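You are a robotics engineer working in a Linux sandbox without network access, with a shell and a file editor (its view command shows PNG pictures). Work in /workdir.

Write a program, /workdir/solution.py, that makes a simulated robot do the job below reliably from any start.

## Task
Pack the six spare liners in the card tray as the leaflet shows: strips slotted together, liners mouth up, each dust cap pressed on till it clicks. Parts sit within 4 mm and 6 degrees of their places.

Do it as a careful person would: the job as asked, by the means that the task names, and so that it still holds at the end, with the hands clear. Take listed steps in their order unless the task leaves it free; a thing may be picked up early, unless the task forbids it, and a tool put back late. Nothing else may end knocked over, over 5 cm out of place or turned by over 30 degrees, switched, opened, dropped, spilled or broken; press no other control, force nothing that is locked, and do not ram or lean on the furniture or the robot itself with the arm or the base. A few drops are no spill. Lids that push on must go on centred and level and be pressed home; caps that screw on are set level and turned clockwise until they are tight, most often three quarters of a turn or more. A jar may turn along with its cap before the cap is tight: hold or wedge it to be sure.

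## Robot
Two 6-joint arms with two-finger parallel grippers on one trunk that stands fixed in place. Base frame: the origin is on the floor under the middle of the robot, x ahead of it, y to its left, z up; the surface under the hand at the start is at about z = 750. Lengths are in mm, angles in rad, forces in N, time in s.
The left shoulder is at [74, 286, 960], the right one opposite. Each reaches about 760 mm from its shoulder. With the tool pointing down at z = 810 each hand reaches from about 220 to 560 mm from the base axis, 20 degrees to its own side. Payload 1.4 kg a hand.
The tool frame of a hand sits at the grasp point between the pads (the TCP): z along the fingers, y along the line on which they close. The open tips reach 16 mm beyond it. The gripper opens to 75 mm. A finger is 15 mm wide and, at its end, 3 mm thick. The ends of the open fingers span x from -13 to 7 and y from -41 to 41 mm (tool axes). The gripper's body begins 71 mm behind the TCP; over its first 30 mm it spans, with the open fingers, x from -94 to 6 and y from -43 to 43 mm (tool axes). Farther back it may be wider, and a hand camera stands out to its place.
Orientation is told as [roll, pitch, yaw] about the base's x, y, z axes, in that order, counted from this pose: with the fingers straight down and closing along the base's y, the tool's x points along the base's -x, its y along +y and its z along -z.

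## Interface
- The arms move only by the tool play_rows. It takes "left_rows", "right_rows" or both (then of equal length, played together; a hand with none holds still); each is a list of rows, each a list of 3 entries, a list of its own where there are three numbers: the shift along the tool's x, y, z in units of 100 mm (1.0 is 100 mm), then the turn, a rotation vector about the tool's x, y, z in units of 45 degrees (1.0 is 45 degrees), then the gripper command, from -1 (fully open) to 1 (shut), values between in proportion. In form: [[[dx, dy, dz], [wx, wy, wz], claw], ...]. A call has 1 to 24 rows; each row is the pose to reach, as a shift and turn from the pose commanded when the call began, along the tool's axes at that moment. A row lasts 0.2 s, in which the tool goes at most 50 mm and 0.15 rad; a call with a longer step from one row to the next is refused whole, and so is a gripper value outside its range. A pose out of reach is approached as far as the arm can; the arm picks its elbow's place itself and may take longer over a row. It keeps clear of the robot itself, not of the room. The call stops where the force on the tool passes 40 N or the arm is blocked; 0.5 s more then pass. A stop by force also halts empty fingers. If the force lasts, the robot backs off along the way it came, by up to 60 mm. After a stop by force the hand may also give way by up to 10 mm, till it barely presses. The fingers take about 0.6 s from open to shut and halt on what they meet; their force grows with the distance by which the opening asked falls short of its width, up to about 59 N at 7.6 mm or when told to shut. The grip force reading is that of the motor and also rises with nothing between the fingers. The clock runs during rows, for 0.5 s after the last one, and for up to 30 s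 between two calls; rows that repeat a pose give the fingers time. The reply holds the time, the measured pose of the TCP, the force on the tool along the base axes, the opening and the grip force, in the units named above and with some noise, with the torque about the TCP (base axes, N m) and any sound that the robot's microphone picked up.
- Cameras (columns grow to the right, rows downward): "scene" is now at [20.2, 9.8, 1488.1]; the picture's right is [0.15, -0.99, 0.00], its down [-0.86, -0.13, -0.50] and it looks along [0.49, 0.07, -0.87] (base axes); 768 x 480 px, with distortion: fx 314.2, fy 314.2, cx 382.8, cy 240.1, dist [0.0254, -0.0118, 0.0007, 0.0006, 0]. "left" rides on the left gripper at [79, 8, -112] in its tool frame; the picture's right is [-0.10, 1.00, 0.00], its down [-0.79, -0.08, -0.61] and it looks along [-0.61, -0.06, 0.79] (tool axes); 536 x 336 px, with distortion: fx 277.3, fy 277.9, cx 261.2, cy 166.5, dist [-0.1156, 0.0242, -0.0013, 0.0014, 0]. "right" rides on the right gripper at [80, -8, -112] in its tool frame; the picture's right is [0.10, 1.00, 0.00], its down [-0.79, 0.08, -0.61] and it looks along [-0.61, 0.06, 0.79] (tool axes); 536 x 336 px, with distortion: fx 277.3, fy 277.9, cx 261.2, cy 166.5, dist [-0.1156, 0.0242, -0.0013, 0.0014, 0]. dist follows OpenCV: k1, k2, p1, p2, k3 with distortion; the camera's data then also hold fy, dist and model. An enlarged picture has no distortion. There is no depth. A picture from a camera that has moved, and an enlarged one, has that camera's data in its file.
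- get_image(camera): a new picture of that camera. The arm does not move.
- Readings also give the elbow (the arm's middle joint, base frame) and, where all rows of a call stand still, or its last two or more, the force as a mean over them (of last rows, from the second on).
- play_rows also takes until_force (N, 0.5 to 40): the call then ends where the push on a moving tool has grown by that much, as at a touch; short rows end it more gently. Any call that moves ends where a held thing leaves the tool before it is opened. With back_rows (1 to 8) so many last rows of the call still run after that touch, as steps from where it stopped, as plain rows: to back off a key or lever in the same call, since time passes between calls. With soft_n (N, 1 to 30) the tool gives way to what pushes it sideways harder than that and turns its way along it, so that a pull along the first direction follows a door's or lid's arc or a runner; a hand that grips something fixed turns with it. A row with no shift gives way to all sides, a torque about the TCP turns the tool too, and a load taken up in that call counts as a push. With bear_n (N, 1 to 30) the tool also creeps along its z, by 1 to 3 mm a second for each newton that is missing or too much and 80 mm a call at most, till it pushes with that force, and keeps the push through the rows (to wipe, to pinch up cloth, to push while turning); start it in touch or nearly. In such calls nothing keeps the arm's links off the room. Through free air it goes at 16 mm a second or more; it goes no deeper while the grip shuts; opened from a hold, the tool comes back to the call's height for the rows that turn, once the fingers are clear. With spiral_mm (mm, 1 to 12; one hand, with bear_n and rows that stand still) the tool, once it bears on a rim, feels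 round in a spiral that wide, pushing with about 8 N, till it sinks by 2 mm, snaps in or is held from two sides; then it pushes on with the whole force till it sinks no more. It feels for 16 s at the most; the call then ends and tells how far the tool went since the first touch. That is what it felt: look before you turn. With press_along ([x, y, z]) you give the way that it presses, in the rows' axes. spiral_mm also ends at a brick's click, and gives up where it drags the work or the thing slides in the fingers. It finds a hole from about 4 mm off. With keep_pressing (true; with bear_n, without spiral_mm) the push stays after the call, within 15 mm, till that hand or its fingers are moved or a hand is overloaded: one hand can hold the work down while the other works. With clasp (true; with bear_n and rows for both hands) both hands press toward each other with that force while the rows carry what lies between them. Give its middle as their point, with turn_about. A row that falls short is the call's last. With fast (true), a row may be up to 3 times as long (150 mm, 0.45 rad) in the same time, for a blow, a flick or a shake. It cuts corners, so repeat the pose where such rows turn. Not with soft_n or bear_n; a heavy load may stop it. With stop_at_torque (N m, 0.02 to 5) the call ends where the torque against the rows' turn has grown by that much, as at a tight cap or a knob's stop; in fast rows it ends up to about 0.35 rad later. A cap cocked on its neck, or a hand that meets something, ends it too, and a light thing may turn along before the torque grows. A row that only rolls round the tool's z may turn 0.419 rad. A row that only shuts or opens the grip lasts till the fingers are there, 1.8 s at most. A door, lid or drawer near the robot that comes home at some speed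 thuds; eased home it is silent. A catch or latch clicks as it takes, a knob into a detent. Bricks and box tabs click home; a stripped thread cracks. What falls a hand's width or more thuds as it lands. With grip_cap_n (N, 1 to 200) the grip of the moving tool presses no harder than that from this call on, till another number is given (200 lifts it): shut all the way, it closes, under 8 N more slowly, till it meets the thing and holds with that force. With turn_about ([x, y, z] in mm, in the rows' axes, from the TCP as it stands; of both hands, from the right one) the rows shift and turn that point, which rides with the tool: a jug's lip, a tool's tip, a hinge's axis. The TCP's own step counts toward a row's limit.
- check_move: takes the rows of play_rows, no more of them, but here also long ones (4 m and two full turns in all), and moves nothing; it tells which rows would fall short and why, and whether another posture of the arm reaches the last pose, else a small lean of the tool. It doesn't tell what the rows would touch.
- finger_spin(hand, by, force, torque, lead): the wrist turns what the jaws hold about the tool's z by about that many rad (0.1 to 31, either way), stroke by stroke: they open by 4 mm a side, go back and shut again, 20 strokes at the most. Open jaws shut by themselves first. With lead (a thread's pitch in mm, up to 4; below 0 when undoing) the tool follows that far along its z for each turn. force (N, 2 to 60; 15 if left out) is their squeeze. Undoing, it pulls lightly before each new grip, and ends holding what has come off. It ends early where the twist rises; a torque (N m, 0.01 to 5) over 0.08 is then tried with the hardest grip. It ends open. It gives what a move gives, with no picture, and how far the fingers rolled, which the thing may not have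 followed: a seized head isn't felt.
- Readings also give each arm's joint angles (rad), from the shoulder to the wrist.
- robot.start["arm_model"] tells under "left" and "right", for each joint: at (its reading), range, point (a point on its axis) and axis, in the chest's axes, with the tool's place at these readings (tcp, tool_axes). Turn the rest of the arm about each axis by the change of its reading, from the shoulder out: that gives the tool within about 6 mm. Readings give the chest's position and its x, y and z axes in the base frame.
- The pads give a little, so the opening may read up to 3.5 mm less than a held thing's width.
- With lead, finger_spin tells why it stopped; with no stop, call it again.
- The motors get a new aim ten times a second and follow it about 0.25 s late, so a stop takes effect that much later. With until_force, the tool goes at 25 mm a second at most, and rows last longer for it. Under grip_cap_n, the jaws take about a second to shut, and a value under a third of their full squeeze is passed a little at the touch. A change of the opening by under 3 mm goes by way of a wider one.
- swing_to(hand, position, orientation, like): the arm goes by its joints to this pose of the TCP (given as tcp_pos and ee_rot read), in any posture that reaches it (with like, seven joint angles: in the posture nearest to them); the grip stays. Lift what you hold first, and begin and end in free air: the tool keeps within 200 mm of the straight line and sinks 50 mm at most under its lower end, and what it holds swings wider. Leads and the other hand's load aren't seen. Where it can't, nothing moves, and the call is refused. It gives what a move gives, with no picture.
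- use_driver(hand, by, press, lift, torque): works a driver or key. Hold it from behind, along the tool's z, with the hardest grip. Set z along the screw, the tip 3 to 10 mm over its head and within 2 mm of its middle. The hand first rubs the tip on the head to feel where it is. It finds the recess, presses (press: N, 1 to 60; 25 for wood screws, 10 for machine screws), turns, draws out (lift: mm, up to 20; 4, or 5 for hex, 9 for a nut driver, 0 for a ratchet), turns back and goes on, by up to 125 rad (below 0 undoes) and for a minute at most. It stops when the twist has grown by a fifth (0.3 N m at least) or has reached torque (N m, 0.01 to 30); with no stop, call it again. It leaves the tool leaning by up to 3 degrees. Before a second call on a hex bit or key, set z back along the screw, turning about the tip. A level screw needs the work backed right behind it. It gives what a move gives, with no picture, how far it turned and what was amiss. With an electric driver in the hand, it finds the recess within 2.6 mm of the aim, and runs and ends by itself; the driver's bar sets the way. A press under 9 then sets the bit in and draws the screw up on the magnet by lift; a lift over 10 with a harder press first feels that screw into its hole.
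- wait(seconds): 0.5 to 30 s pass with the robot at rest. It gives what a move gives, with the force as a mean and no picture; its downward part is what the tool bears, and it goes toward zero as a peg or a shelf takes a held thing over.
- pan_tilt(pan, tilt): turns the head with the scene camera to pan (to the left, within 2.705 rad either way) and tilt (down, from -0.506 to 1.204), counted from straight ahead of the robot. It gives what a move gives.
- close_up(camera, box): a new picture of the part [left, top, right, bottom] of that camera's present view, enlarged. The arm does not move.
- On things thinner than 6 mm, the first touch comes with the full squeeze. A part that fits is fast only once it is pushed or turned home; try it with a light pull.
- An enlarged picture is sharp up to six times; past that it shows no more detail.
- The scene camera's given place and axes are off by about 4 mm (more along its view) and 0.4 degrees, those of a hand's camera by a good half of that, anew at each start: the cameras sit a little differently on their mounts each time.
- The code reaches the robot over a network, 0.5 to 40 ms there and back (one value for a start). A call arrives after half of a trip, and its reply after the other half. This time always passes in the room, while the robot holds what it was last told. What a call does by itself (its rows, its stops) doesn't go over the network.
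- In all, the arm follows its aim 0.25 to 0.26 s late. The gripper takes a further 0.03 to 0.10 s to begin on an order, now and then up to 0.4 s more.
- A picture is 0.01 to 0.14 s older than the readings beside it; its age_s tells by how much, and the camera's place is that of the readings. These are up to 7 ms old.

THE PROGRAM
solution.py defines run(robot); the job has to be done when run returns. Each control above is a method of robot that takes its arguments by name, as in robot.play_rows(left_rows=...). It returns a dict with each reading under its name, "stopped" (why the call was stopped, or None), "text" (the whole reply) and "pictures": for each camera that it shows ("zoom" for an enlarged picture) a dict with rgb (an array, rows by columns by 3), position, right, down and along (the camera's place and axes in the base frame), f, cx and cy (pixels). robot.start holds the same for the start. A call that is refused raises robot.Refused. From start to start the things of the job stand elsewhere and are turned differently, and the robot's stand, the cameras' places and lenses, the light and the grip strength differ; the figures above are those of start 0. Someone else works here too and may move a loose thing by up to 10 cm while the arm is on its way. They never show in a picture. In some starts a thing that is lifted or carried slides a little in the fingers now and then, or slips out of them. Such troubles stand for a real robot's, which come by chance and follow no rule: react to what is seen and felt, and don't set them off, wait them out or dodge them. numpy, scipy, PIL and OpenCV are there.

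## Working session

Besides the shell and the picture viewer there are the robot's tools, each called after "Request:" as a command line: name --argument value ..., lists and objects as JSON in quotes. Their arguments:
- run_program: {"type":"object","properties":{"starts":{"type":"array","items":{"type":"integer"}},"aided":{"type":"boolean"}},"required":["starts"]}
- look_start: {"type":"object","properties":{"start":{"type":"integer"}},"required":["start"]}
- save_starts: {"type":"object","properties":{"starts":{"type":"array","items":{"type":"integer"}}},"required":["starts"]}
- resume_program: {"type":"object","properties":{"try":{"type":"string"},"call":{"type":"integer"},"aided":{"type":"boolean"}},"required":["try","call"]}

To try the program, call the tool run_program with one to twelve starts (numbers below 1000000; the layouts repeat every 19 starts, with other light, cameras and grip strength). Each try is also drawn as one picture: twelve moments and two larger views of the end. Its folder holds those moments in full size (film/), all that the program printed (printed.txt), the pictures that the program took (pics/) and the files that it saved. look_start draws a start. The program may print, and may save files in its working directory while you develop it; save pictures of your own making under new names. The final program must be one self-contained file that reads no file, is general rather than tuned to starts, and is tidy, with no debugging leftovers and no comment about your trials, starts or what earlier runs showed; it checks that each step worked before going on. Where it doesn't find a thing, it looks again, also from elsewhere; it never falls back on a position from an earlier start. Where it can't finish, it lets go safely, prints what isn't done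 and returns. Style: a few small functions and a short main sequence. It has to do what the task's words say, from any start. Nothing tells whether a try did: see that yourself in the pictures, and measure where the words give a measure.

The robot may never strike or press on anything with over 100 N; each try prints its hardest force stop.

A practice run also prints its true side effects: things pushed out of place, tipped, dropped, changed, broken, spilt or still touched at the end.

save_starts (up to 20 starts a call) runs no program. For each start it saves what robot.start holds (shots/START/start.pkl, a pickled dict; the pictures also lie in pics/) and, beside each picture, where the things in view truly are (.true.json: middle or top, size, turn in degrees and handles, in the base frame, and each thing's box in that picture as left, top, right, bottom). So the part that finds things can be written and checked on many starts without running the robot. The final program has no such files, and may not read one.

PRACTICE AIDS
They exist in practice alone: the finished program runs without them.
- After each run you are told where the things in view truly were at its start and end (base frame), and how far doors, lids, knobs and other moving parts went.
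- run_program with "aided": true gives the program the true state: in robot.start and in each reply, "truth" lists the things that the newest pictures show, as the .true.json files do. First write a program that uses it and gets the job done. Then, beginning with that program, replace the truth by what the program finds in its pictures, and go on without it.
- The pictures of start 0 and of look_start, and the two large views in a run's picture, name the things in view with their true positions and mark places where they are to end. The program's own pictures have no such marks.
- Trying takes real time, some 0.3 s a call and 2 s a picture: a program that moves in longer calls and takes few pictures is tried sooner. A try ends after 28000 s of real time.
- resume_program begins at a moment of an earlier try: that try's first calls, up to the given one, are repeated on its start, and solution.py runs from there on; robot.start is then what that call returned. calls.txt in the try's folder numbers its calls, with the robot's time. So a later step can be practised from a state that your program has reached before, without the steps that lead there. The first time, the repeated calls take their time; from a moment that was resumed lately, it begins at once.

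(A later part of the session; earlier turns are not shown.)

```bash
cd /workdir && cat src/b_things.py harness.py ed.py build.py lg sm whole.py
```

```text
# ---------------------------------------------------------------- the things and their shapes

LINER_HEIGHT, LINER_WEIGHT = 125.0, 2.3
CAP_HEIGHT, CAP_RADIUS, CAP_DEPTH = 15.0, 19.8, 8.5
STRIP_HEIGHT, TRAY_HEIGHT, CARD, CELL = 66.0, 54.0, 3.0, 65.0
PLATE, RING_PITCH = 6.0, 82.0
STRIP_LENGTH = {"long strip": 200.0, "short strip": 135.0}

# Round things as (height, radius) pairs, the others as boxes of (low corner, high corner).
PROFILES = {
    "liner": np.array([(0, 15), (0.6, 18), (2, 21), (3.7, 23.4), (6, 25.5), (9.5, 27.4), (15, 28.5), (78, 28.5),
                       (84, 27.9), (90, 26.5), (98, 23.5), (108, 19), (116, 16), (120, 15.7), (125, 16.5)]),
    "cap": np.array([(0, 20), (15, 19.3)]),
}
BOXES = {
    "tray": [((-104, -71.5, 0), (-96, 71.5, 54)), ((96, -71.5, 0), (104, 71.5, 54)),
             ((-104, -71.5, 0), (104, -63.5, 54)), ((-104, 63.5, 0), (104, 71.5, 54)), ((-96, -63.5, 0), (96, 63.5, 3))],
    "long strip": [((-100, -1.5, 0), (100, 1.5, 66))],
    "short strip": [((-67.5, -1.5, 0), (67.5, 1.5, 66))],
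    "holder": [((-62, -79, 0), (62, 79, 6)), ((-45, -53, 0), (45, 53, 24))],
    "rack": [((-128, -85, 0), (128, 85, 6)), ((-116, -75, 0), (116, 75, 32))],
    "leaflet": [((0, -210, 0), (40, 210, 300))],
    "clutter": [((-600, -300, 0), (600, 0, 260))],
    "trunk": [((-200, -130, 0), (110, 130, 900))],
    "deck": [((-200, -400, 0), (130, 400, 130))],
}


class Thing:
    def __init__(self, kind, pose):
        self.kind, self.pose = kind, pose

    def distance(self, points):
        """How far points are from its surface; below zero inside."""
        local = carry(inverse(self.pose), points)
        if self.kind in PROFILES:
            heights, radii = PROFILES[self.kind].T
            sideways = np.hypot(local[..., 0], local[..., 1]) - np.interp(local[..., 2], heights, radii)
            gaps = [np.stack([sideways, np.abs(local[..., 2] - heights[-1] / 2) - heights[-1] / 2], -1)]
        else:
            gaps = [np.maximum(low - local, local - high) for low, high in np.array(BOXES[self.kind])]
        return np.min([length(np.maximum(gap, 0)) + np.minimum(gap.max(-1), 0) for gap in gaps], 0)

    def spheres(self):
        """Its rough shape as spheres (x, y, z, radius)."""
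        if self.kind in STRIP_LENGTH:
            x, z = grid(np.linspace(-0.5, 0.5, 9) * STRIP_LENGTH[self.kind], [2, STRIP_HEIGHT])
            shape = np.c_[x, 0 * x, z, 0 * x + 2]
        elif self.kind == "tray":
            rim = [(x, y) for x, y in zip(*grid(np.linspace(-100, 100, 13), np.linspace(-67.5, 67.5, 9))) if abs(x) > 99 or abs(y) > 67]
            shape = np.array([(x, y, z, 4) for x, y in rim for z in (5, 30, 50)])
        elif self.kind == "liner":
            shape = np.array([(0, 0, 26, 28.5), (0, 0, 53, 28.5), (0, 0, 80, 28.5), (0, 0, 112, 18)])
        else:
            shape = np.array([(x, y, 7.5, 9) for x, y in ((11, 0), (-11, 0), (0, 11), (0, -11))])
        return np.c_[carry(self.pose, shape[:, :3]), shape[:, 3]]

    def hull(self, margin):
        """Points whose convex hull holds it."""
        if self.kind in PROFILES:
            heights, radii = PROFILES[self.kind].T
            heights = heights + np.interp(heights, heights[[0, -1]], (-margin, margin))
            parts = [circle(radius + margin, height, 0, 16)[:, :3] for height, radius in zip(heights, radii)]
        else:
            parts = [np.stack(grid(*zip(low - margin, high + margin)), -1) for low, high in np.array(BOXES[self.kind])]
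        return carry(self.pose, np.vstack(parts))

    def hides(self, eye, points, margin):
        """Which points it covers as seen from the eye, when grown by the margin."""
        eye, points = carry(inverse(self.pose), eye), carry(inverse(self.pose), points)
        rays = eye - points + 1e-9
        if self.kind in PROFILES:
            heights, radii = PROFILES[self.kind].T
            levels = np.linspace(0, heights[-1], 26)[:, None]
            share = (levels - points[:, 2]) / rays[:, 2]
            off_axis = length(points[:, :2] + share[..., None] * rays[:, :2])
            return ((share > 0) & (share < 1) & (off_axis < np.interp(levels, heights, radii) + margin)).any(0)
        corners = np.array(BOXES[self.kind]) + [[-margin], [margin]]
        share = (corners[:, :, None] - points) / rays
        return (np.maximum(share.min(1).max(-1), 0) < np.minimum(share.max(1).min(-1), 1)).any(0)


# An outline is a row for each sample of an edge: its point, its direction, and the way to
# its brighter side (zero where either side may be the brighter).

def straight(start, end, bright=(0, 0, 0), step=4.0, trim=2.5):
    start, end = np.asarray(start, float), np.asarray(end, float)
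    size, along = length(end - start), unit(end - start)
    points = start + np.linspace(trim, size - trim, max(2, int(size / step)))[:, None] * along
    return np.hstack([points, np.tile(np.r_[along, bright], (len(points), 1))])


def circle(radius, height, bright_outside, count=48, centre=(0, 0, 0)):
    out = carry(turn(Z, np.arange(count) * 2 * np.pi / count), X)
    return np.hstack([out * radius + Z * height + centre, np.cross(Z, out), out * bright_outside])


def moved_outline(pose, edges):
    return np.hstack([carry(pose, edges[:, :3]), edges[:, 3:6] @ pose[:3, :3].T, edges[:, 6:] @ pose[:3, :3].T])


def tray_outline(eye):
    edges, top = [], Z * TRAY_HEIGHT
    for out, along, inner, half, grooves in ((X, Y, 96, 63.5, [0]), (Y, X, 63.5, 96, [-CELL / 2, CELL / 2])):
        for side in (out, -out):
            wall, face = side * inner, side * (inner + 8)
            if eye @ side < inner + 8:
                rim = face - side * 0.3 + Z * (TRAY_HEIGHT - 0.3)
                edges.append(straight(rim - along * (half + 6), rim + along * (half + 6), -side))
            else:
                edges.append(straight(face - along * (half + 6) + Z / 2, face + along * (half + 6) + Z / 2, Z))
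            stops = [-half, *grooves, half]
            inside_seen = eye @ side < inner - 10
            for a, b in zip(stops, stops[1:]):
                edges.append(straight(wall + along * a + top, wall + along * b + top, side * inside_seen, trim=4))
            for at, way in itertools.product(grooves if inside_seen else [], (along, -along)):
                foot = wall + along * at + way * 1.9
                edges.append(straight(foot + Z * 6, foot + top, way))
    return np.vstack(edges)


def strip_outline(kind, eye):
    half, top = STRIP_LENGTH[kind] / 2, Z * STRIP_HEIGHT
    near = Y * np.sign(eye[1]) * CARD / 2
    spans = [(-half, -37), (-28, 28), (37, half)] if kind == "long strip" else [(-half, half)]
    edges = [straight(X * a + face + top, X * b + face + top, -face, 3.0, 4) for a, b in spans for face in (near, -near)]
    for end in (X * half, -X * half):
        for face in (near, -near) if eye @ unit(end) > half else (near,):
            edges.append(straight(end + face, end + face + top, step=3.0, trim=4))
    if abs(eye[1]) > CARD:
        edges.append(straight(near - X * half, near + X * half, step=3.0, trim=4))
    return np.vstack(edges)


HOLDER_SLOTS = [("short strip", shift(0, -45, PLATE)), ("short strip", shift(0, 0, PLATE)),
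                ("long strip", shift(0, 45, PLATE))]
RINGS = np.array([(x * RING_PITCH, y * RING_PITCH / 2, 0) for x in (-1, 0, 1) for y in (-1, 1)])


def holder_outline(eye):
    """The three strips as they stand in their holder."""
    edges = np.vstack([moved_outline(at, strip_outline(kind, eye - origin(at))) for kind, at in HOLDER_SLOTS])
    return edges[~np.any([Thing(kind, at).hides(eye, edges[:, :3], -0.3) for kind, at in HOLDER_SLOTS], 0)]


def rack_outline(eye):
    return np.vstack([circle(radius, 32, 0, 24, centre) for centre in RINGS for radius in (31, 34)])


def leaflet_outline(eye):
    left, right, up = Y * 210, -Y * 210, 130 * Z
    return np.vstack([straight(left, right, up), straight(left, left + up, -Y), straight(right, right + up, Y)])


def arcs(eye, bright_outside, count, *rows):
    """Parts of circles, each given by radius, height and the least and most that it faces the eye."""
    circles = [circle(radius, height, bright_outside, count) for radius, height, _, _ in rows]
    facing = unit(circles[0][:, :2]) @ unit(eye[:2])
    return np.vstack([edges[(facing >= least) & (facing <= most)] for edges, (_, _, least, most) in zip(circles, rows)])


def cap_silhouette(eye):
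    return arcs(eye, -1, 72, (CAP_RADIUS, 0, 0.05, 1), (19.3, 14.3, -1, -0.15))


def cap_outline(eye):
    """The foot, the bevelled top and its sunken middle."""
    return arcs(eye, 0, 48, (CAP_RADIUS, 1.6, 0.1, 1), (19.3, 14, -1, 1), (18.3, 15, 0, 1), (14.8, 15, -1, 1), (14.6, 11, -1, -0.3))


def lip_outline(eye):
    """The outer and the inner silhouette of the rolled lip; the eye may be an array of points."""
    middle = circle(14.75, LINER_HEIGHT - 2, 0, 36)
    out = unit(np.cross(middle[:, 3:6], eye[..., None, :] - middle[:, :3]))
    return np.concatenate([middle + np.concatenate([side * out, 0 * out, 0 * out], -1) for side in (2, -2)], -2)


def flank_outline(eye):
    """The silhouette of a liner's body; the eye may be an array of points."""
    heights = np.tile(np.r_[1, 2.5, 5, 8, 12:116:5], 2)
    radii, above = (np.interp(heights + rise, *PROFILES["liner"].T) for rise in (0, 0.1))
    slopes = (above - radii) * 10
    aside = np.arccos(np.clip((radii + slopes * (eye[..., 2:] - heights)) / length(eye[..., None, :2]), -1, 1))
    angles = heading(eye)[..., None] + aside * np.repeat([1, -1], len(heights) // 2)
    out = np.stack([np.cos(angles), np.sin(angles), 0 * angles], -1)
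    points = out * radii[:, None] + Z * heights[:, None]
    return np.concatenate([points, unit(np.cross(out - Z * slopes[:, None], points - eye[..., None, :])), 0 * out], -1)


def heel_outline(eye):
    """The silhouette of a liner's rounded foot."""
    rings = np.array([circle(np.interp(height, *PROFILES["liner"].T), height, 0, 72) for height in np.linspace(0.2, 3.7, 40) ** 2])
    normals, rays = np.cross(rings[..., 3:6], np.gradient(rings[..., :3], axis=0)), rings[..., :3] - eye
    facing = (normals * rays).sum(-1) < 0
    rings[..., 3:6] = unit(np.cross(normals, rays))
    return rings[1:][facing[1:] != facing[:-1]]


def liner_outline(eye):
    """The foot, the flanks and the lip; of a lip seen from the side, only its crest."""
    lip, flanks, above = lip_outline(eye), flank_outline(eye), unit(eye - LINER_HEIGHT * Z)[2]
    if above < 0.4:
        lip = lip[(lip[:, 2] > LINER_HEIGHT - 2) & (above * (lip[:, :2] @ eye[:2]) < 0) & (above > -0.8)]
    return np.vstack([lip, flanks[flanks[:, 2] > 15], heel_outline(eye)])


OUTLINES = {"tray": tray_outline, "holder": holder_outline, "rack": rack_outline, "leaflet": leaflet_outline,
            "cap": cap_outline, "liner": liner_outline, "long strip": lambda eye: strip_outline("long strip", eye),
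            "short strip": lambda eye: strip_outline("short strip", eye)}
"""dev helpers used inside runs"""
import sys,os,pickle,time,traceback; sys.path.insert(0,'/workdir')
import prog; from prog import *
from dev import draw
np.set_printoptions(precision=1,suppress=True,linewidth=190)
def log(*a):
    with open('log.txt','a') as f: print(*a,file=f)
def st(p):
    s=as_step(p); return np.r_[s[:3],s[3:]/DEG].round(2).tolist()
KIND={'brown card tray':'tray','long card strip':'long strip','short card strip':'short strip','spare glass liner':'liner','yellow dust cap':'cap'}
def truth_things(T):
    return [Thing(KIND[t['name']],shift(t['centre'][0],t['centre'][1],t['foot_top_z'][0])@turn(Z,t['yaw']*DEG)) for t in T if t['name'] in KIND]
N=[0]; G=dict(calls=0,time=0,truth=[],cell=None,robot=None)
def keep(name,view,things=(),others=(),**k):
    N[0]+=1; os.makedirs('k',exist_ok=True); f=f'k/{N[0]:03d}_{name}'
    im=view.rgb[...,::-1].copy(); im[cv2.morphologyEx(view.blind,cv2.MORPH_GRADIENT,np.ones((2,2),np.uint8))>0]=(255,255,0)
    for t in things: draw(im,view,t,others=[o for o in others if o is not t])
    cv2.imwrite(f+'.jpg',im,[1,90])
    pickle.dump(dict(pic=dict(png=cv2.imencode('.png',view.rgb)[1],f=view.focal[0],cx=view.centre[0],cy=view.centre[1]),pose=view.pose,blind=np.packbits(view.blind),tool=getattr(view,'tool',None),joints=getattr(view,'joints',None),things=things,others=others,truth=G['truth'],**k),open(f+'.pkl','wb'))
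    return f
def fmt(x):
    if isinstance(x,np.ndarray): return str((x.round(1)+0.).tolist()).replace(',','')
    if isinstance(x,(float,np.floating)): return f'{x:.2f}'
    return str(x)
MID={'tray':27,'long strip':33,'short strip':33,'liner':62.5,'cap':7.5}
def versus(kind,pose):
    T=[t for t in G['truth'] if KIND.get(t['name'])==kind]
    if not T: return ''
    p=carry(pose,MID[kind]*Z); t=min(T,key=lambda t:length(t['centre']-p)); return f"err{fmt(p-t['centre'])} tilt {tilt(pose)/DEG:.0f}/{t['tilt']}"
def note(tag,*a):
    if tag=='stock':
        v,c=a; n=keep(tag,v,[t for t in c.things() if t.kind in OUTLINES]); log(f'  [{n[2:]}] missing',[c.missing(k) for k in SEATS])
    elif tag=='study':
        for v in a[0]: n=keep(tag,v,[Thing('liner',a[1])])
        log(f'  [{n[2:]}]',fmt(a[2]),versus('liner',a[1]))
    elif tag in('up','fixture'): pass
    elif tag=='PLAN':
        p=a[0]; p=p._replace(place=np.eye(4)) if p.place is None else p; log('PLAN',f"#{G['calls']} t{G['time']:.0f}",*((p.arm.side,p.thing.kind,fmt(p.cost),fmt(origin(p.thing.pose).round()),f'tilt{tilt(p.thing.pose)/DEG:.0f}','->',fmt(origin(p.place).round()),'pitch',fmt(np.arccos(-.9999*np.array([(p.thing.pose@p.closing)[2,2],(p.place@(p.closing if p.holding is None else p.holding))[2,2]]))/DEG)) if p.arm else ()))
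    elif tag=='DONE': log('DONE',a[1],versus(a[1],a[0].contents[-1].pose)); save_state(a[0])
    elif tag=='SETBACK': log('SETBACK',f"#{G['calls']} t{G['time']:.0f}",a[0],'@',' '.join(f.name for f in traceback.extract_tb(a[0].__traceback__)[2:]))
    elif a and isinstance(a[0],View):
        v,f,t=a[:3]; o=a[3] if len(a)>3 else ()
        n=keep(tag.replace(' ','_'),v,[Thing(t.kind,f.pose)],o,prior=t.pose)
        log(f'  [{n[2:]}]',fmt(np.array(st(inverse(t.pose)@f.pose))),f'{f.support:.2f} {f.count}',versus(t.kind,f.pose))
    else: log(tag,*map(fmt,a))
prog.note=note
def save_state(cell):
    robot=cell.robot; os.makedirs('s',exist_ok=True)
    for o in [cell]+cell.arms: o.robot=None
    pickle.dump((cell,N[0]),open(f"s/{G['calls']}.pkl",'wb'))
    for o in [cell]+cell.arms: o.robot=robot
    log('STATE',G['calls'],G['time'])
def load_state(f,robot):
    cell,N[0]=pickle.load(open(f,'rb')); G['calls']=int(os.path.basename(f)[:-4])
    for o in [cell]+cell.arms: o.robot=robot
    return cell
class Spy:
    """Counts calls and keeps the newest truth and any unusual reply text."""
    def __init__(s,robot): s.r=robot; s.start=robot.start; s.Refused=robot.Refused
    def __getattr__(s,name):
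        def call(**k):
            G['calls']+=1; r=getattr(s.r,name)(**k); G['time']=r.get('time',G['time'])
            if r.get('truth') and r.get('pictures'): G['truth']=r['truth']
            if name=='play_rows':
                side='left' if 'left_rows' in k else 'right'
                with open('plays.pkl','ab') as f: pickle.dump(dict(n=G['calls'],side=side,t=r['time'],p=r[side+'_tcp_pos'],F=r[side+'_force'],w=r[side+'_gripper_width'],stopped=r['stopped'],text=extra(r)),f)
                if extra(r): log('   !',G['calls'],extra(r))
            return r
        return call
def extra(r):
    return ' | '.join(l for l in r['text'].split('\n') if l and not any(l.startswith(k) for k in ('stops so far','time:','left_','right_','chest ','head pan','left joints','right joints')))[:300]
def whole(robot):
    try: prog.run(Spy(robot))
    except Exception: log(traceback.format_exc())
    log('END',G['calls'],G['time'],round(time.process_time()))
import glob,subprocess
def sub(old,new,count=1):
    hits=[f for f in sorted(glob.glob('/workdir/src/*.py')) if old in open(f).read()]
    n=sum(open(f).read().count(old) for f in hits)
    assert n==count,(n,old)
    for f in hits: s=open(f).read(); open(f,'w').write(s.replace(old,new))
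def define(head,new):
    """replaces the function or method that begins with head"""
    hits=[f for f in sorted(glob.glob('/workdir/src/*.py')) if head in open(f).read()]; assert len(hits)==1,(hits,head)
    L=open(hits[0]).read().split('\n'); I=[i for i,l in enumerate(L) if l.strip().startswith(head)]; assert len(I)==1,head; i=I[0]; ind=len(L[i])-len(L[i].lstrip()); j=i+1
    while j<len(L) and (not L[j].strip() or len(L[j])-len(L[j].lstrip())>ind): j+=1
    k=j
    while not L[k-1].strip(): k-=1
    L[i:k if new else j]=new.strip('\n').split('\n') if new else []; open(hits[0],'w').write('\n'.join(L).rstrip('\n')+'\n')
def build(): subprocess.run('python3 build.py && python3 -c "import harness"',shell=True,check=True,cwd='/workdir')
import glob
s=''.join(open(f).read() for f in sorted(glob.glob('/workdir/src/*.py')))
open('/workdir/prog.py','w').write(s)
#!/bin/bash
sed -e 's/tilt0 ->/->/' -e 's/\.0\b//g' -e 's/np.float64//g' | cut -c1-${1:-125}
#!/bin/bash
grep -E 'PLAN|REGRIP|SETBACK|END|Error|   ! [0-9]* [^h]|thud|crack' runs/$1/log.txt | sed -e 's/PLAN //' -e 's/ t[0-9]* / /' -e 's/ 7[0-9][0-9]\.0\]/]/g' -e 's/pitch //' | ./lg ${2:-120} | head -60
import sys; sys.path.insert(0,'/workdir')
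from harness import *
def run(robot): whole(robot)
```

```bash
cd /workdir && awk '/PLAN #551/,0' runs/036_start2/log.txt | ./lg 150 | head -60; ls runs/036_start2 runs/036_start2/s
```

```text
PLAN #551 t1117 right cap 0.72 [694 -207 750] -> [547 23 870] pitch [40 40]
  [096_see] [-5.1 -0.1 2.5 0 -0.4 0] 0.90 61 err[0.9 9.6 2] tilt 0/0
gripped 37.80 [2.3 -0.5 1.8]
lifted 37.80 [-0.6 -0.2 -7.2] [0.5 0.4 -0.7]
  [097_lip] [-0.2 0.8 3.1 0.3 0 0] 0.74 53 err[4.7 8.7 2.6] tilt 0/0
  [098_held] [5.4 0.6 -1.7 -0.1 0.5 0] 0.74 96 err[5 9.6 1.7] tilt 1/1
stage (4, -1.5, 10) [-7.6 -1.2 15.1] False
stage (-4, -3, 10) [-1.2 -1.6 12] False
stage (0, -4, 0) [-4 -2.7 12.6] False
stage (0, -8.5, 0) [-3.7 -3.3 10.5] False
  [099_lip] [1.2 0.3 2.1 -0.1 -0.1 0] 0.74 53 err[5.6 9.6 1.6] tilt 0/0
  [100_held] [-3.2 -1 0.1 0.1 -0.6 0] 0.60 72 err[0.3 1.7 2.7] tilt 2/1
stage (4, -1.5, 10) [0.1 -0.1 13.1] False
stage (-4, -3, 10) [8.1 0.5 12.3] False
stage (0, -4, 0) [4.7 -1.1 12.1] False
stage (0, -8.5, 0) [7.2 -1.5 11] False
  [101_lip] [1.2 0.5 2.3 -0.2 -0.1 0] 0.74 53 err[5.5 9.7 1.8] tilt 0/0
  [102_held] [-3.2 -1 0.1 0 -0.7 0] 0.60 72 err[0.6 1.6 3.3] tilt 2/1
stage (4, -1.5, 10) [1.3 1.6 14.5] False
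stage (-4, -3, 10) [8.1 1.3 12.4] False
stage (0, -4, 0) [5.8 0.7 12.1] False
stage (0, -8.5, 0) [5.2 1.1 10.9] False
  [103_lip] [0.6 0.4 2.4 -0.1 0 0] 0.72 52 err[5.2 9.2 1.9] tilt 0/0
  [104_held] [5.6 0.6 -1.8 -0.1 0.1 0] 0.71 92 err[4.8 9.6 1.4] tilt 1/1
stage (4, -1.5, 10) [-9.8 -2.8 12] False
stage (-4, -3, 10) [-2.9 -2.7 11] False
stage (0, -4, 0) [-5.2 -4.2 11.3] False
stage (0, -8.5, 0) [-5.2 -3.7 10.6] False
SETBACK #611 t1236 a cap does not click on @ put_cap
  [105_headtray] [0.1 -0.1 0 -0.2 -0.1 0] 0.98 178 err[5.1 8.6 0] tilt 0/0
PLAN #613 t1237 right cap 0.00 [4 0 16] tilt140 -> [547 24 870] pitch [179.2 39.8]
  [106_lip] [-0.4 0 3 -0.1 0 0] 0.81 58 err[4.9 8.5 2.5] tilt 0/0
  [107_held] [5.5 0.7 -1.5 0.2 -0.9 0] 0.86 111 err[5.2 8.9 2.1] tilt 1/0
stage (4, -1.5, 10) [-9.4 -1.2 10.8] False
stage (-4, -3, 10) [-1.6 1.3 11.9] False
stage (0, -4, 0) [-4.6 1.5 12.3] False
stage (0, -8.5, 0) [-2.1 2.7 10.7] False
  [108_lip] [-0.9 -3.4 3.6 0 0.6 0] 0.83 60 err[4.3 5.2 3.1] tilt 1/0
  [109_held] [-2.8 -1.3 0.2 0.2 -2 0] 0.68 81 err[-1.4 3.1 3.7] tilt 3/1
stage (4, -1.5, 10) [0.3 2.4 12.2] False
stage (-4, -3, 10) [6.7 3.9 11] False
stage (0, -4, 0) [3.4 3.7 10.1] False
stage (0, -8.5, 0) [3.8 3.8 10] False
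  [110_lip] [1.2 -2 3.1 -0.1 -0.1 0] 0.78 56 err[5.5 6.7 2.6] tilt 0/0
  [111_held] [-2.8 -1.2 0.2 0.3 -2.2 0] 0.67 82 err[-2.7 5.3 3.7] tilt 3/1
stage (4, -1.5, 10) [1.4 4.1 13.3] False
stage (-4, -3, 10) [5.6 3.7 11.8] False
stage (0, -4, 0) [3.9 4.9 11] False
stage (0, -8.5, 0) [5.5 5.8 10.8] False
  [112_lip] [-1.9 -3.2 3.9 -0.2 0.8 0] 0.81 58 err[3.4 5.4 3.4] tilt 1/0
  [113_held] [-2.9 -1.2 0.3 0.3 -2.3 0] 0.64 77 err[-1.7 3.9 3.9] tilt 3/1
stage (4, -1.5, 10) [0.2 -0.3 12.6] False
stage (-4, -3, 10) [7.2 1.1 10.7] False
stage (0, -4, 0) [5 2.7 10.5] False
stage (0, -8.5, 0) [6.4 3.3 9.4] False
SETBACK #651 t1318 a cap does not click on @ put_cap
  [114_headtray] [0.2 -0.1 0 -0.2 0 0] 0.99 137 err[5.2 8.7 0] tilt 0/0
PLAN #653 t1320
SETBACK #653 t1320 no arm can carry the next cap @ set_aside fetch
  [115_headtray] [-0.1 0 0 -0.2 0 0] 0.99 137 err[5.2 8.7 0] tilt 0/0
runs/036_start2:
calls.txt
film
film.png
k
log.txt
pics
plays.pkl
printed.txt
s
solution.py

runs/036_start2/s:
121.pkl
154.pkl
193.pkl
233.pkl
260.pkl
284.pkl
308.pkl
340.pkl
396.pkl
434.pkl
482.pkl
517.pkl
551.pkl
```

```bash
cd /workdir && cat mont.py show.py; python3 mont.py v/m1.png 3 1 runs/036_start2/k/{096_see,097_lip,098_held,100_held,107_held,109_held}.jpg; awk '/PLAN #551/,0' runs/036_start2/log.txt | ./lg 150 | sed -n 60,110p
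```

```text
import sys, cv2, numpy as np
def mont(out, files, cols=2, scale=1.0):
    ims=[cv2.imread(f) if isinstance(f,str) else f for f in files]
    h=max(i.shape[0] for i in ims); w=max(i.shape[1] for i in ims)
    rows=(len(ims)+cols-1)//cols
    m=np.zeros((rows*h,cols*w,3),np.uint8)
    for k,i in enumerate(ims): m[k//cols*h:k//cols*h+i.shape[0],k%cols*w:k%cols*w+i.shape[1]]=i
    if scale!=1: m=cv2.resize(m,None,fx=scale,fy=scale,interpolation=cv2.INTER_AREA if scale<1 else cv2.INTER_CUBIC)
    cv2.imwrite(out,m)
if __name__=='__main__': mont(sys.argv[1],sys.argv[4:],int(sys.argv[2]),float(sys.argv[3]))
"""show.py out cols scale pkl... : redraws kept fits enlarged"""
from dev import *
out,cols,k=sys.argv[1],int(sys.argv[2]),float(sys.argv[3]); ims=[]
for f in sys.argv[4:]:
    v,d=kept(f); s=k*768/v.rgb.shape[1]; im=cv2.resize(v.rgb[...,::-1],None,fx=s,fy=s,interpolation=cv2.INTER_CUBIC if s>1 else cv2.INTER_AREA)
    for t in d['things']: draw(im,v,t,others=[o for o in d['others'] if o.kind!='trunk'],k=s,outline=lip_outline if '_lip' in f else None)
    cv2.putText(im,f.split('start')[1][:-4],(4,14),0,.45,(255,255,255),1); ims.append(im)
h,w=np.max([i.shape[:2] for i in ims],0); M=np.zeros((-(-len(ims)//cols)*h,cols*w,3),np.uint8)
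for i,im in enumerate(ims): M[i//cols*h:,i%cols*w:][:im.shape[0],:im.shape[1]]=im
cv2.imwrite(out,M)
  [115_headtray] [-0.1 0 0 -0.2 0 0] 0.99 137 err[5.2 8.7 0] tilt 0/0
PLAN #655 t1327 right cap 0.00 [4 0 16] tilt140 -> [547 24 870] pitch [179.2 39.8]
  [116_lip] [1 -1.6 2.5 0 -0.1 0] 0.78 56 err[5.5 7 2] tilt 0/0
  [117_held] [5.4 0.6 -1.6 0.3 -1.3 0] 0.88 112 err[5.9 7.4 2.3] tilt 2/2
stage (4, -1.5, 10) [-10.2 -1.1 9.2] False
stage (-4, -3, 10) [-2 0.5 12.7] False
stage (0, -4, 0) [-5.3 0.7 11.6] False
stage (0, -8.5, 0) [-4.4 1.3 10.9] False
  [118_lip] [0.7 -3.2 3.4 0 0.2 0] 0.78 56 err[5.6 5.4 2.9] tilt 0/0
  [119_held] [-2.6 -1.2 0 0.2 -2.2 0] 0.64 77 err[-1.3 2.9 3.8] tilt 3/2
stage (4, -1.5, 10) [0 2.1 12.2] False
stage (-4, -3, 10) [5.8 3.7 12.1] False
stage (0, -4, 0) [2.3 4.3 10.1] False
stage (0, -8.5, 0) [3.2 4.2 10.1] False
  [120_lip] [0.8 -2.4 2.8 0.1 0.1 0] 0.75 54 err[5.6 6.1 2.3] tilt 0/0
  [121_held] [5.8 0.8 -1.7 0.5 -1.4 0] 0.91 115 err[7.1 6.2 1.7] tilt 2/2
stage (4, -1.5, 10) [-9.7 0.2 12.1] False
stage (-4, -3, 10) [-2.4 2.9 12.8] False
stage (0, -4, 0) [-5.8 2.7 11.5] False
stage (0, -8.5, 0) [-5.2 2.8 11] False
  [122_lip] [-2.6 -3 4.6 0 1 0] 0.85 61 err[3.2 5.5 4.1] tilt 1/0
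  [123_held] [-2.7 -1.2 0 0.3 -2.4 0] 0.64 75 err[-1.5 4.2 4.1] tilt 3/2
stage (4, -1.5, 10) [-0.2 -0.5 13.2] False
stage (-4, -3, 10) [6.9 0.9 9.6] False
stage (0, -4, 0) [3.4 1 10.1] False
stage (0, -8.5, 0) [7.4 3.3 9.3] False
SETBACK #692 t1404 a cap does not click on @ put_cap
  [124_headtray] [0 0 0 -0.2 0 0] 0.99 138 err[5.2 8.7 0] tilt 0/0
PLAN #693 t1404
SETBACK #693 t1404 no arm can carry the next cap @ set_aside fetch
  [125_headtray] [0 0 0 -0.2 0 0] 0.98 137 err[5.2 8.7 0] tilt 0/0
PLAN #694 t1404 right cap 0.00 [4 0 16] tilt140 -> [548 24 870] pitch [179.2 39.8]
  [126_lip] [1.7 -0.8 2.1 -0.2 -0.1 0] 0.75 54 err[6.1 8.1 1.6] tilt 0/0
  [127_held] [5.6 0.6 -1.6 0.3 -1.6 0] 0.94 119 err[5.5 8.6 1.8] tilt 2/2
stage (4, -1.5, 10) [-8.9 0.1 13.4] False
stage (-4, -3, 10) [-0.7 0.8 14.1] False
stage (0, -4, 0) [-4.4 0.1 13.8] False
stage (0, -8.5, 0) [-2.7 1.3 13.8] False
  [128_lip] [-1.1 -3.9 3.6 -0.2 0.7 0] 0.83 60 err[4.4 4.9 3.1] tilt 1/0
  [129_held] [-2.6 -1.2 0 0.4 -2.7 0] 0.65 77 err[-1.7 3.2 3.1] tilt 4/2
stage (4, -1.5, 10) [1.3 2.4 12.7] False
stage (-4, -3, 10) [7.4 3.5 12.9] False
stage (0, -4, 0) [4.2 4.6 11.6] False
stage (0, -8.5, 0) [6.7 4.3 10.3] False
  [130_lip] [0.5 -0.3 3 -0.1 -0.1 0] 0.81 58 err[5 8.4 2.5] tilt 0/0
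  [131_held] [5.4 0.6 -1.6 0.4 -1.7 0] 0.91 115 err[4.6 8.1 2] tilt 2/1
stage (4, -1.5, 10) [-9.6 1.7 12.6] False
stage (-4, -3, 10) [-1.9 2.4 12.7] False
stage (0, -4, 0) [-4.8 4 12.5] False
stage (0, -8.5, 0) [-3 4.3 11.2] False
  [132_lip] [-2.4 -3.2 4.1 0 1 0] 0.79 57 err[3.5 5.3 3.6] tilt 1/0
```

View /workdir/v/m1.png

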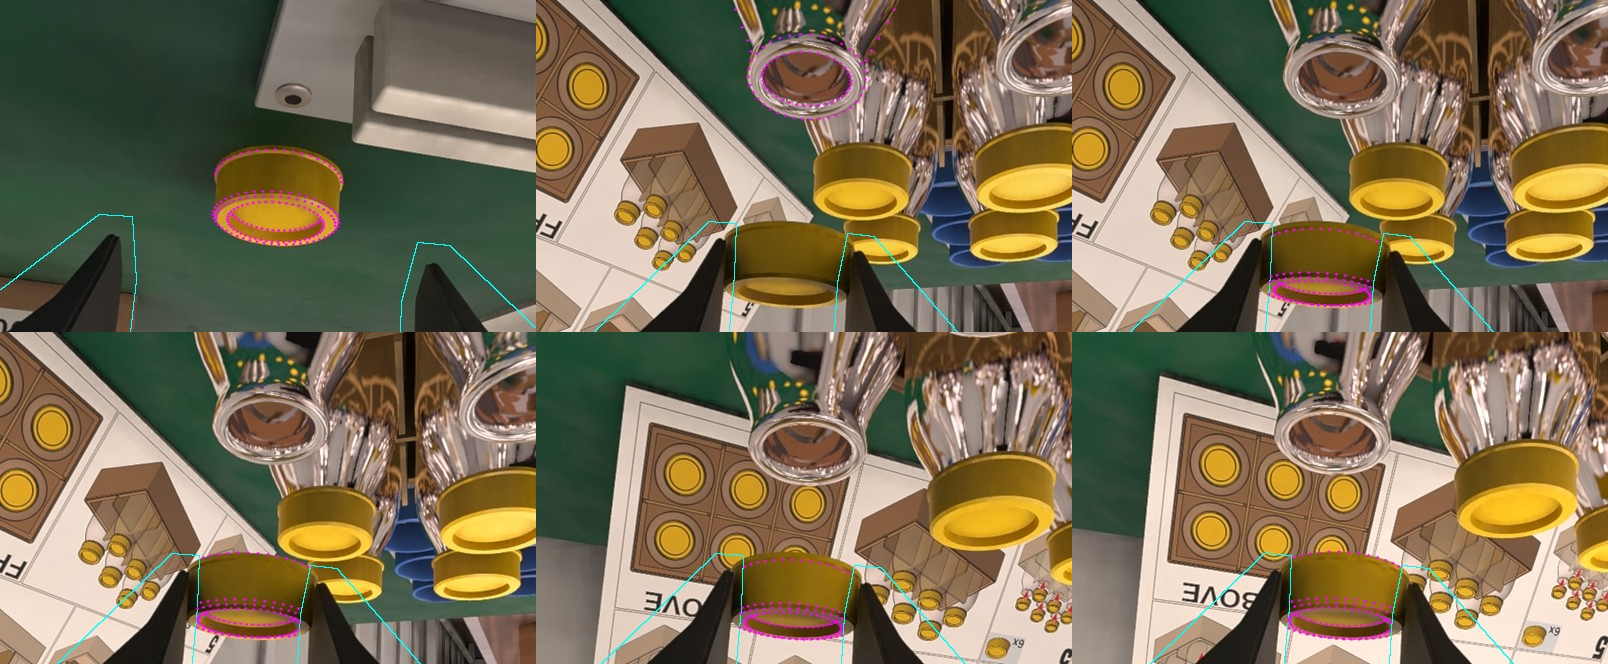

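```bash
cd /workdir && cat > capstat.py <<'E'
import glob,re,sys,collections
rows=[]
for f in sorted(glob.glob('runs/0[3-9]*/log.txt')):
    if f[5:8]<(sys.argv[1] if len(sys.argv)>1 else '030'): continue
    cur=None
    for l in open(f):
        m=re.match(r'PLAN #\d+ t\d+ (\w+) cap ([\d.]+) .* pitch \[([\d.]+) ([\d.]+)\]',l)
        if m and float(m[3])<170:
            if cur and cur[3]: rows.append(cur+[0])
            cur=[f[5:-8],m[1],float(m[4]),0]
        if cur and '_lip]' in l: cur[3]+=1
        if cur and l.startswith('DONE cap'): rows.append(cur+[1]); cur=None
    if cur and cur[3]: rows.append(cur+[0])
d=collections.defaultdict(list)
for r in rows: d[(round(r[2]/5)*5,r[1])].append(r[3] if r[4] else -r[3])
for k in sorted(d): print(k,d[k])
E
python3 capstat.py; ls runs | tail -30 | tr '\n' ' '; grep -A7 '_lip' runs/036_start11/log.txt | ./lg | head -70
```

```text
(0, 'left') [1]
(0, 'right') [1, 1]
(5, 'left') [2]
(5, 'right') [1]
(10, 'left') [1, 14, 1, 2, 3, 3]
(10, 'right') [1, 1, 2, 1, 1, 1, 1]
(15, 'left') [1]
(15, 'right') [1, 1, 1, -1, 1]
(20, 'left') [1, 3, 1]
(20, 'right') [1, 1, 1, 1]
(25, 'left') [1, 3, 2, 2, 2, 2]
(25, 'right') [1, 6, 1, 1, 1]
(30, 'left') [3, 1]
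(30, 'right') [1, 7, 1, 1, 2, 7]
(35, 'left') [1, 4, 2]
(35, 'right') [1]
(40, 'right') [-16]
026_start16 026_start3 027_start13 028_start13 029_start13 030_start0 030_start13 030_start16 030_start3 031_start1 031_start10 031_start14 031_start4 032_start14 033_start1 033_start12 033_start4 033_start7 034_start23 034_start4 034_start42 034_start61 035_start23 035_start4 035_start42 035_start61 036_start11 036_start12 036_start2 036_start4   [079_lip] [-4.2 0.2 0.2 0.1 -0.1 0] 0.85 61 err[-1.3 4.1 -0.3] tilt 0/0
  [080_held] [1.8 0.8 0.6 0.6 -0.2 0] 0.91 112 err[-0.3 3.1 -2.2] tilt 1/1
stage (4, -1.5, 10) [-4.3 -2.9 9.2] False
stage (-4, -3, 10) [1.6 2.6 9.3] False
stage (0, -4, 0) [-0.2 0.1 8] False
stage (0, -8.5, 0) [0.7 1.9 7.6] False
  [081_lip] [-2.6 -0.9 0.6 0.1 -0.1 0] 0.85 61 err[-1.6 2.3 0.1] tilt 0/0
  [082_held] [1.8 0.8 0.6 0.5 -0.2 0] 0.94 116 err[-1 0.6 -1.6] tilt 1/1
stage (4, -1.5, 10) [-4.6 -3.2 6.3] False
stage (-4, -3, 10) [0.4 1.3 6.6] False
stage (0, -4, 0) [-0.7 -0.9 7.3] False
stage (0, -8.5, 0) [0.6 0 6.4] False
  [083_lip] [-2.3 -1 0.6 0.1 0 0] 0.85 61 err[-1.5 1.9 0.1] tilt 0/0
  [084_held] [1.9 0.8 0.6 0.6 -0.2 0] 0.95 118 err[-0.8 0.6 -1] tilt 1/1
stage (4, -1.5, 10) [-6 -2.3 8.3] False
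stage (-4, -3, 10) [-1 3.2 6.7] False
stage (0, -4, 0) [-1.9 -0.3 6.4] False
stage (0, -8.5, 0) [-2.7 0.6 3] False
   ! 466 heard: snap
press 5 [-3.1 -0.8 -3] True
--
  [086_lip] [-0.1 1.6 2.1 0 -0.4 0] 0.83 60 err[-1.1 2.5 1.6] tilt 0/0
  [087_held] [-0.4 -0.6 -0.4 0 -0.3 0] 0.93 116 err[-0.9 1.8 0.2] tilt 0/1
stage (4, -1.5, 10) [-2.3 1.2 8.7] False
stage (-4, -3, 10) [2.7 -2.6 4.6] False
stage (0, -4, 0) [1.8 -1 5.3] False
stage (0, -8.5, 0) [2.5 -0.7 2.2] False
   ! 493 heard: snap
press 5 [1.5 -0.8 -2.2] True
--
  [089_lip] [0.1 0 0.4 -0.2 0 0] 0.72 52 err[-2.8 2.3 -0.1] tilt 0/0
  [090_held] [-1.4 -0.6 0.1 -1.2 1 0] 0.94 118 err[-1.5 1.2 -1] tilt 2/1
stage (4, -1.5, 10) [4 3.9 11.6] False
stage (-4, -3, 10) [-0.9 -2.2 8.5] False
stage (0, -4, 0) [1.9 0.1 7.7] False
stage (0, -8.5, 0) [2.1 -0.2 6] False
   ! 519 heard: snap
press 5 [3.6 0.2 -2.4] True
--
  [092_lip] [0.7 0.8 3 0 0.1 0] 0.96 51 err[-0.6 2.3 2.6] tilt 0/0
  [093_held] [0.1 1.1 0.8 -1.4 1.3 0] 0.85 104 err[-0.9 2.9 1.8] tilt 2/1
stage (4, -1.5, 10) [1.8 2.1 6.1] False
stage (-4, -3, 10) [-1.8 -3.8 5.5] False
stage (0, -4, 0) [0.3 -0.8 7.8] False
stage (0, -8.5, 0) [0.2 -1.1 7.5] False
  [094_lip] [-0.6 -0.7 2.4 -0.1 0 0] 0.92 44 err[-1.6 0.6 1.9] tilt 0/0
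  [095_held] [0 1 0.4 -1.6 1.5 0] 0.89 110 err[-1.7 1.2 1.5] tilt 2/1
stage (4, -1.5, 10) [2.6 1.8 6.2] False
stage (-4, -3, 10) [-2 -2.2 4] False
stage (0, -4, 0) [-0.4 -0.9 2.8] False
stage (0, -8.5, 0) [0.1 -1.1 -0.8] False
   ! 555 heard: snap
press 5 [-1.4 -1.3 -2] True
--
  [097_lip] [0.7 4.7 1.7 -0.2 -0.3 0] 0.89 64 err[-5.3 2.9 1.2] tilt 0/0
  [098_held] [0.8 -0.5 0.1 -1.1 -0.8 0] 0.93 116 err[-3.6 2.2 0.3] tilt 2/1
stage (4, -1.5, 10) [-1.8 3.1 9.4] False
stage (-4, -3, 10) [2.1 -4.5 10.8] False
stage (0, -4, 0) [-0.4 -1.6 9.4] False
stage (0, -8.5, 0) [1 -2 7.6] False
  [099_lip] [-2.4 3.2 1.7 -0.2 -0.2 0] 0.92 66 err[-3.2 0.2 1.2] tilt 0/0
  [100_held] [0.8 -0.6 0 -1.1 -0.8 0] 0.98 121 err[-1.9 0 0.1] tilt 3/1
stage (4, -1.5, 10) [-3.3 3.6 9.5] False
stage (-4, -3, 10) [2.2 -4.2 9.5] False
stage (0, -4, 0) [-0.6 -1.7 9] False
stage (0, -8.5, 0) [-0.5 -0.5 5.9] False
   ! 588 heard: snap
press 5 [-2.8 1.9 -2.5] True
--
  [102_lip] [-2.4 3.6 2.6 0.2 -0.3 0] 0.89 64 err[-5.1 2.3 2.1] tilt 0/0
```

```bash
cd /workdir && cat > stripstat.py <<'E'
import glob,re,sys
for f in sorted(glob.glob('runs/0[3-9]*/log.txt')+glob.glob('runs/1*/log.txt')):
    if f[5:8]<sys.argv[1]: continue
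    out=''; on=False
    for l in open(f):
        if l.startswith('PLAN') : 
            on='strip' in l
            if on: out+='\n  '+' '.join(l.split()[3:5])+' p'+l.split()[-1].strip(']')[:-2]+':'
        if not on: continue
        v=re.findall(r'\[([-\d. ]+)\]',l)
        if l.startswith('ends'): out+=f" e{l.split()[1]}({v[2]})"
        if l.startswith('down') and not l.startswith('down ['): out+=f" d{l.split()[1]}:{float(l.split()[2]):.0f}"
        if 'far_strip' in l: a=v[0].split(); out+=f" I({a[0]},{a[2]},{a[4]}|{l.split('] ')[2].split()[0]})"
        if l.startswith('DONE'): out+=' OK'
        if l.startswith('REGRIP'): out+=' REGRIP'
        if l.startswith('SETBACK'): out+=' SETBACK'
    if out: print(f[5:-8],out)
E
python3 stripstat.py 033 | cut -c1-260 | head -70
```

```text
033_start1 
  right long p40: I(3.9,-9.9,0.0|0.95) e0(-2.3 9.0) e0(-11.6 0.5) e1(-14.0 -8.1) d22:27 d5:8 d-5:1 OK
  right short p30: I(-5.1,-7.8,0.1|0.95) e0(-3.0 9.9) e0(-2.0 11.1) e0(-13.5 -1.8) e1(-18.5 -14.2) d22:23 d5:1 d-5:-1 OK
  right short p25: I(-5.4,-9.9,0.4|0.86) e0(-4.3 8.5) e0(-3.0 10.6) e0(-4.2 7.9) e0(-3.2 10.3) SETBACK
  right short p24: I(-0.1,0.0,-0.1|0.89) e0(-4.1 8.0) e0(-2.8 10.7) e0(-3.3 10.3) e0(-15.3 -2.9) e1(-17.9 -12.8) d22:23 d5:6 d-5:-2 OK
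033_start12 
  right long p20: I(0.0,-7.3,-0.5|0.99) I(1.2,-6.3,0.1|0.96) e0(-1.5 12.4) e0(-13.0 -1.9) e1(-15.7 -9.4) d22:24 d5:7 d-5:3 OK
  right short p25: I(-0.8,0.9,0.0|0.80) e0(-14.6 -1.9) e1(-13.0 -7.2) d22:27 d5:9 d-5:3 OK
  right short p25: I(-6.3,-8.0,3.4|0.94) e0(-3.1 9.8) e0(-11.5 1.7) e1(-13.6 -7.6) d22:26 d5:10 d-5:3 OK
033_start4 
  right long p40: SETBACK SETBACK SETBACK SETBACK SETBACK SETBACK
033_start7 
  right long p30: I(1.8,-2.0,-0.5|0.95) e0(-0.5 11.3) e0(-13.4 -2.0) e1(-16.2 -11.3) d22:25 d5:5 d-5:2 OK
  right short p30: I(4.4,1.7,-0.6|0.87) e0(-10.8 1.0) e1(-12.6 -6.8) d22:25 d5:10 d-5:4 I(0.0,0.0,0.0|0.00) OK
  right short p25: I(1.9,0.3,-0.5|0.86) e0(-13.3 -1.5) e1(-14.8 -8.7) d22:25 d5:9 d-5:3 OK
036_start11 
  right long p35: I(1.9,-2.3,-0.5|0.82) e0(-0.9 10.6) e0(-17.4 -6.3) d22:22 d5:5 d-5:0 OK
  right short p35: I(6.1,-3.5,-0.7|0.97) e0(-0.2 13.7) e0(-12.1 -1.3) e1(-12.0 -6.3) d22:26 d5:10 d-5:1 OK
  right short p25: I(2.8,0.6,-0.8|0.91) e0(-15.2 -2.9) e1(-15.6 -8.7) d22:25 d5:8 d-5:5 I(-2.2,-3.0,0.7|0.88) OK
036_start12 
  right long p24: I(-3.4,3.9,-0.2|0.94) e0(-10.6 0.8) e1(-12.7 -6.8) d22:26 d5:9 d-5:2 OK
  right short p35: I(-1.2,0.9,0.2|0.86) e0(-12.3 -0.1) e1(-10.9 -4.8) e1(-11.1 -5.3) e0(-12.3 0.6) e1(-11.2 -5.5) d22:29 d5:11 d-5:4 OK
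  right short p20: I(-1.7,-1.4,0.3|0.97) e0(-7.9 3.8) e0(-15.4 -3.6) e1(-16.4 -11.2) d22:24 d5:6 d-5:5 I(0.0,0.0,0.0|0.00) d-6:5 I(0.0,0.0,0.0|0.00) d-8:5 I(0.0,0.0,0.0|0.00) SETBACK
  right short p19: I(0.9,-2.9,-0.1|0.97) e0(-12.6 0.4) e1(-8.2 -1.3) e1(-12.3 -6.3) d22:35 I(0.0,0.0,0.0|0.00) d5:29 I(0.0,0.0,0.0|0.00) SETBACK
  right short p19: SETBACK
  right short p19: SETBACK
  right short p19: SETBACK
  right short p19: SETBACK REGRIP
036_start2 
  right long p40: I(-1.6,3.3,0.0|0.90) e0(-14.1 1.3) e1(-11.6 -1.2) e1(-20.0 -14.7) d22:20 d5:5 d-5:2 OK
  right short p35: I(0.1,2.7,0.2|0.92) e0(-13.0 -0.9) e1(-17.2 -12.3) d22:23 d5:6 d-5:1 OK
  right short p35: I(-0.5,2.4,0.2|0.79) e0(-10.1 0.8) e1(-12.2 -6.8) d22:25 d5:10 d-5:2 OK
```

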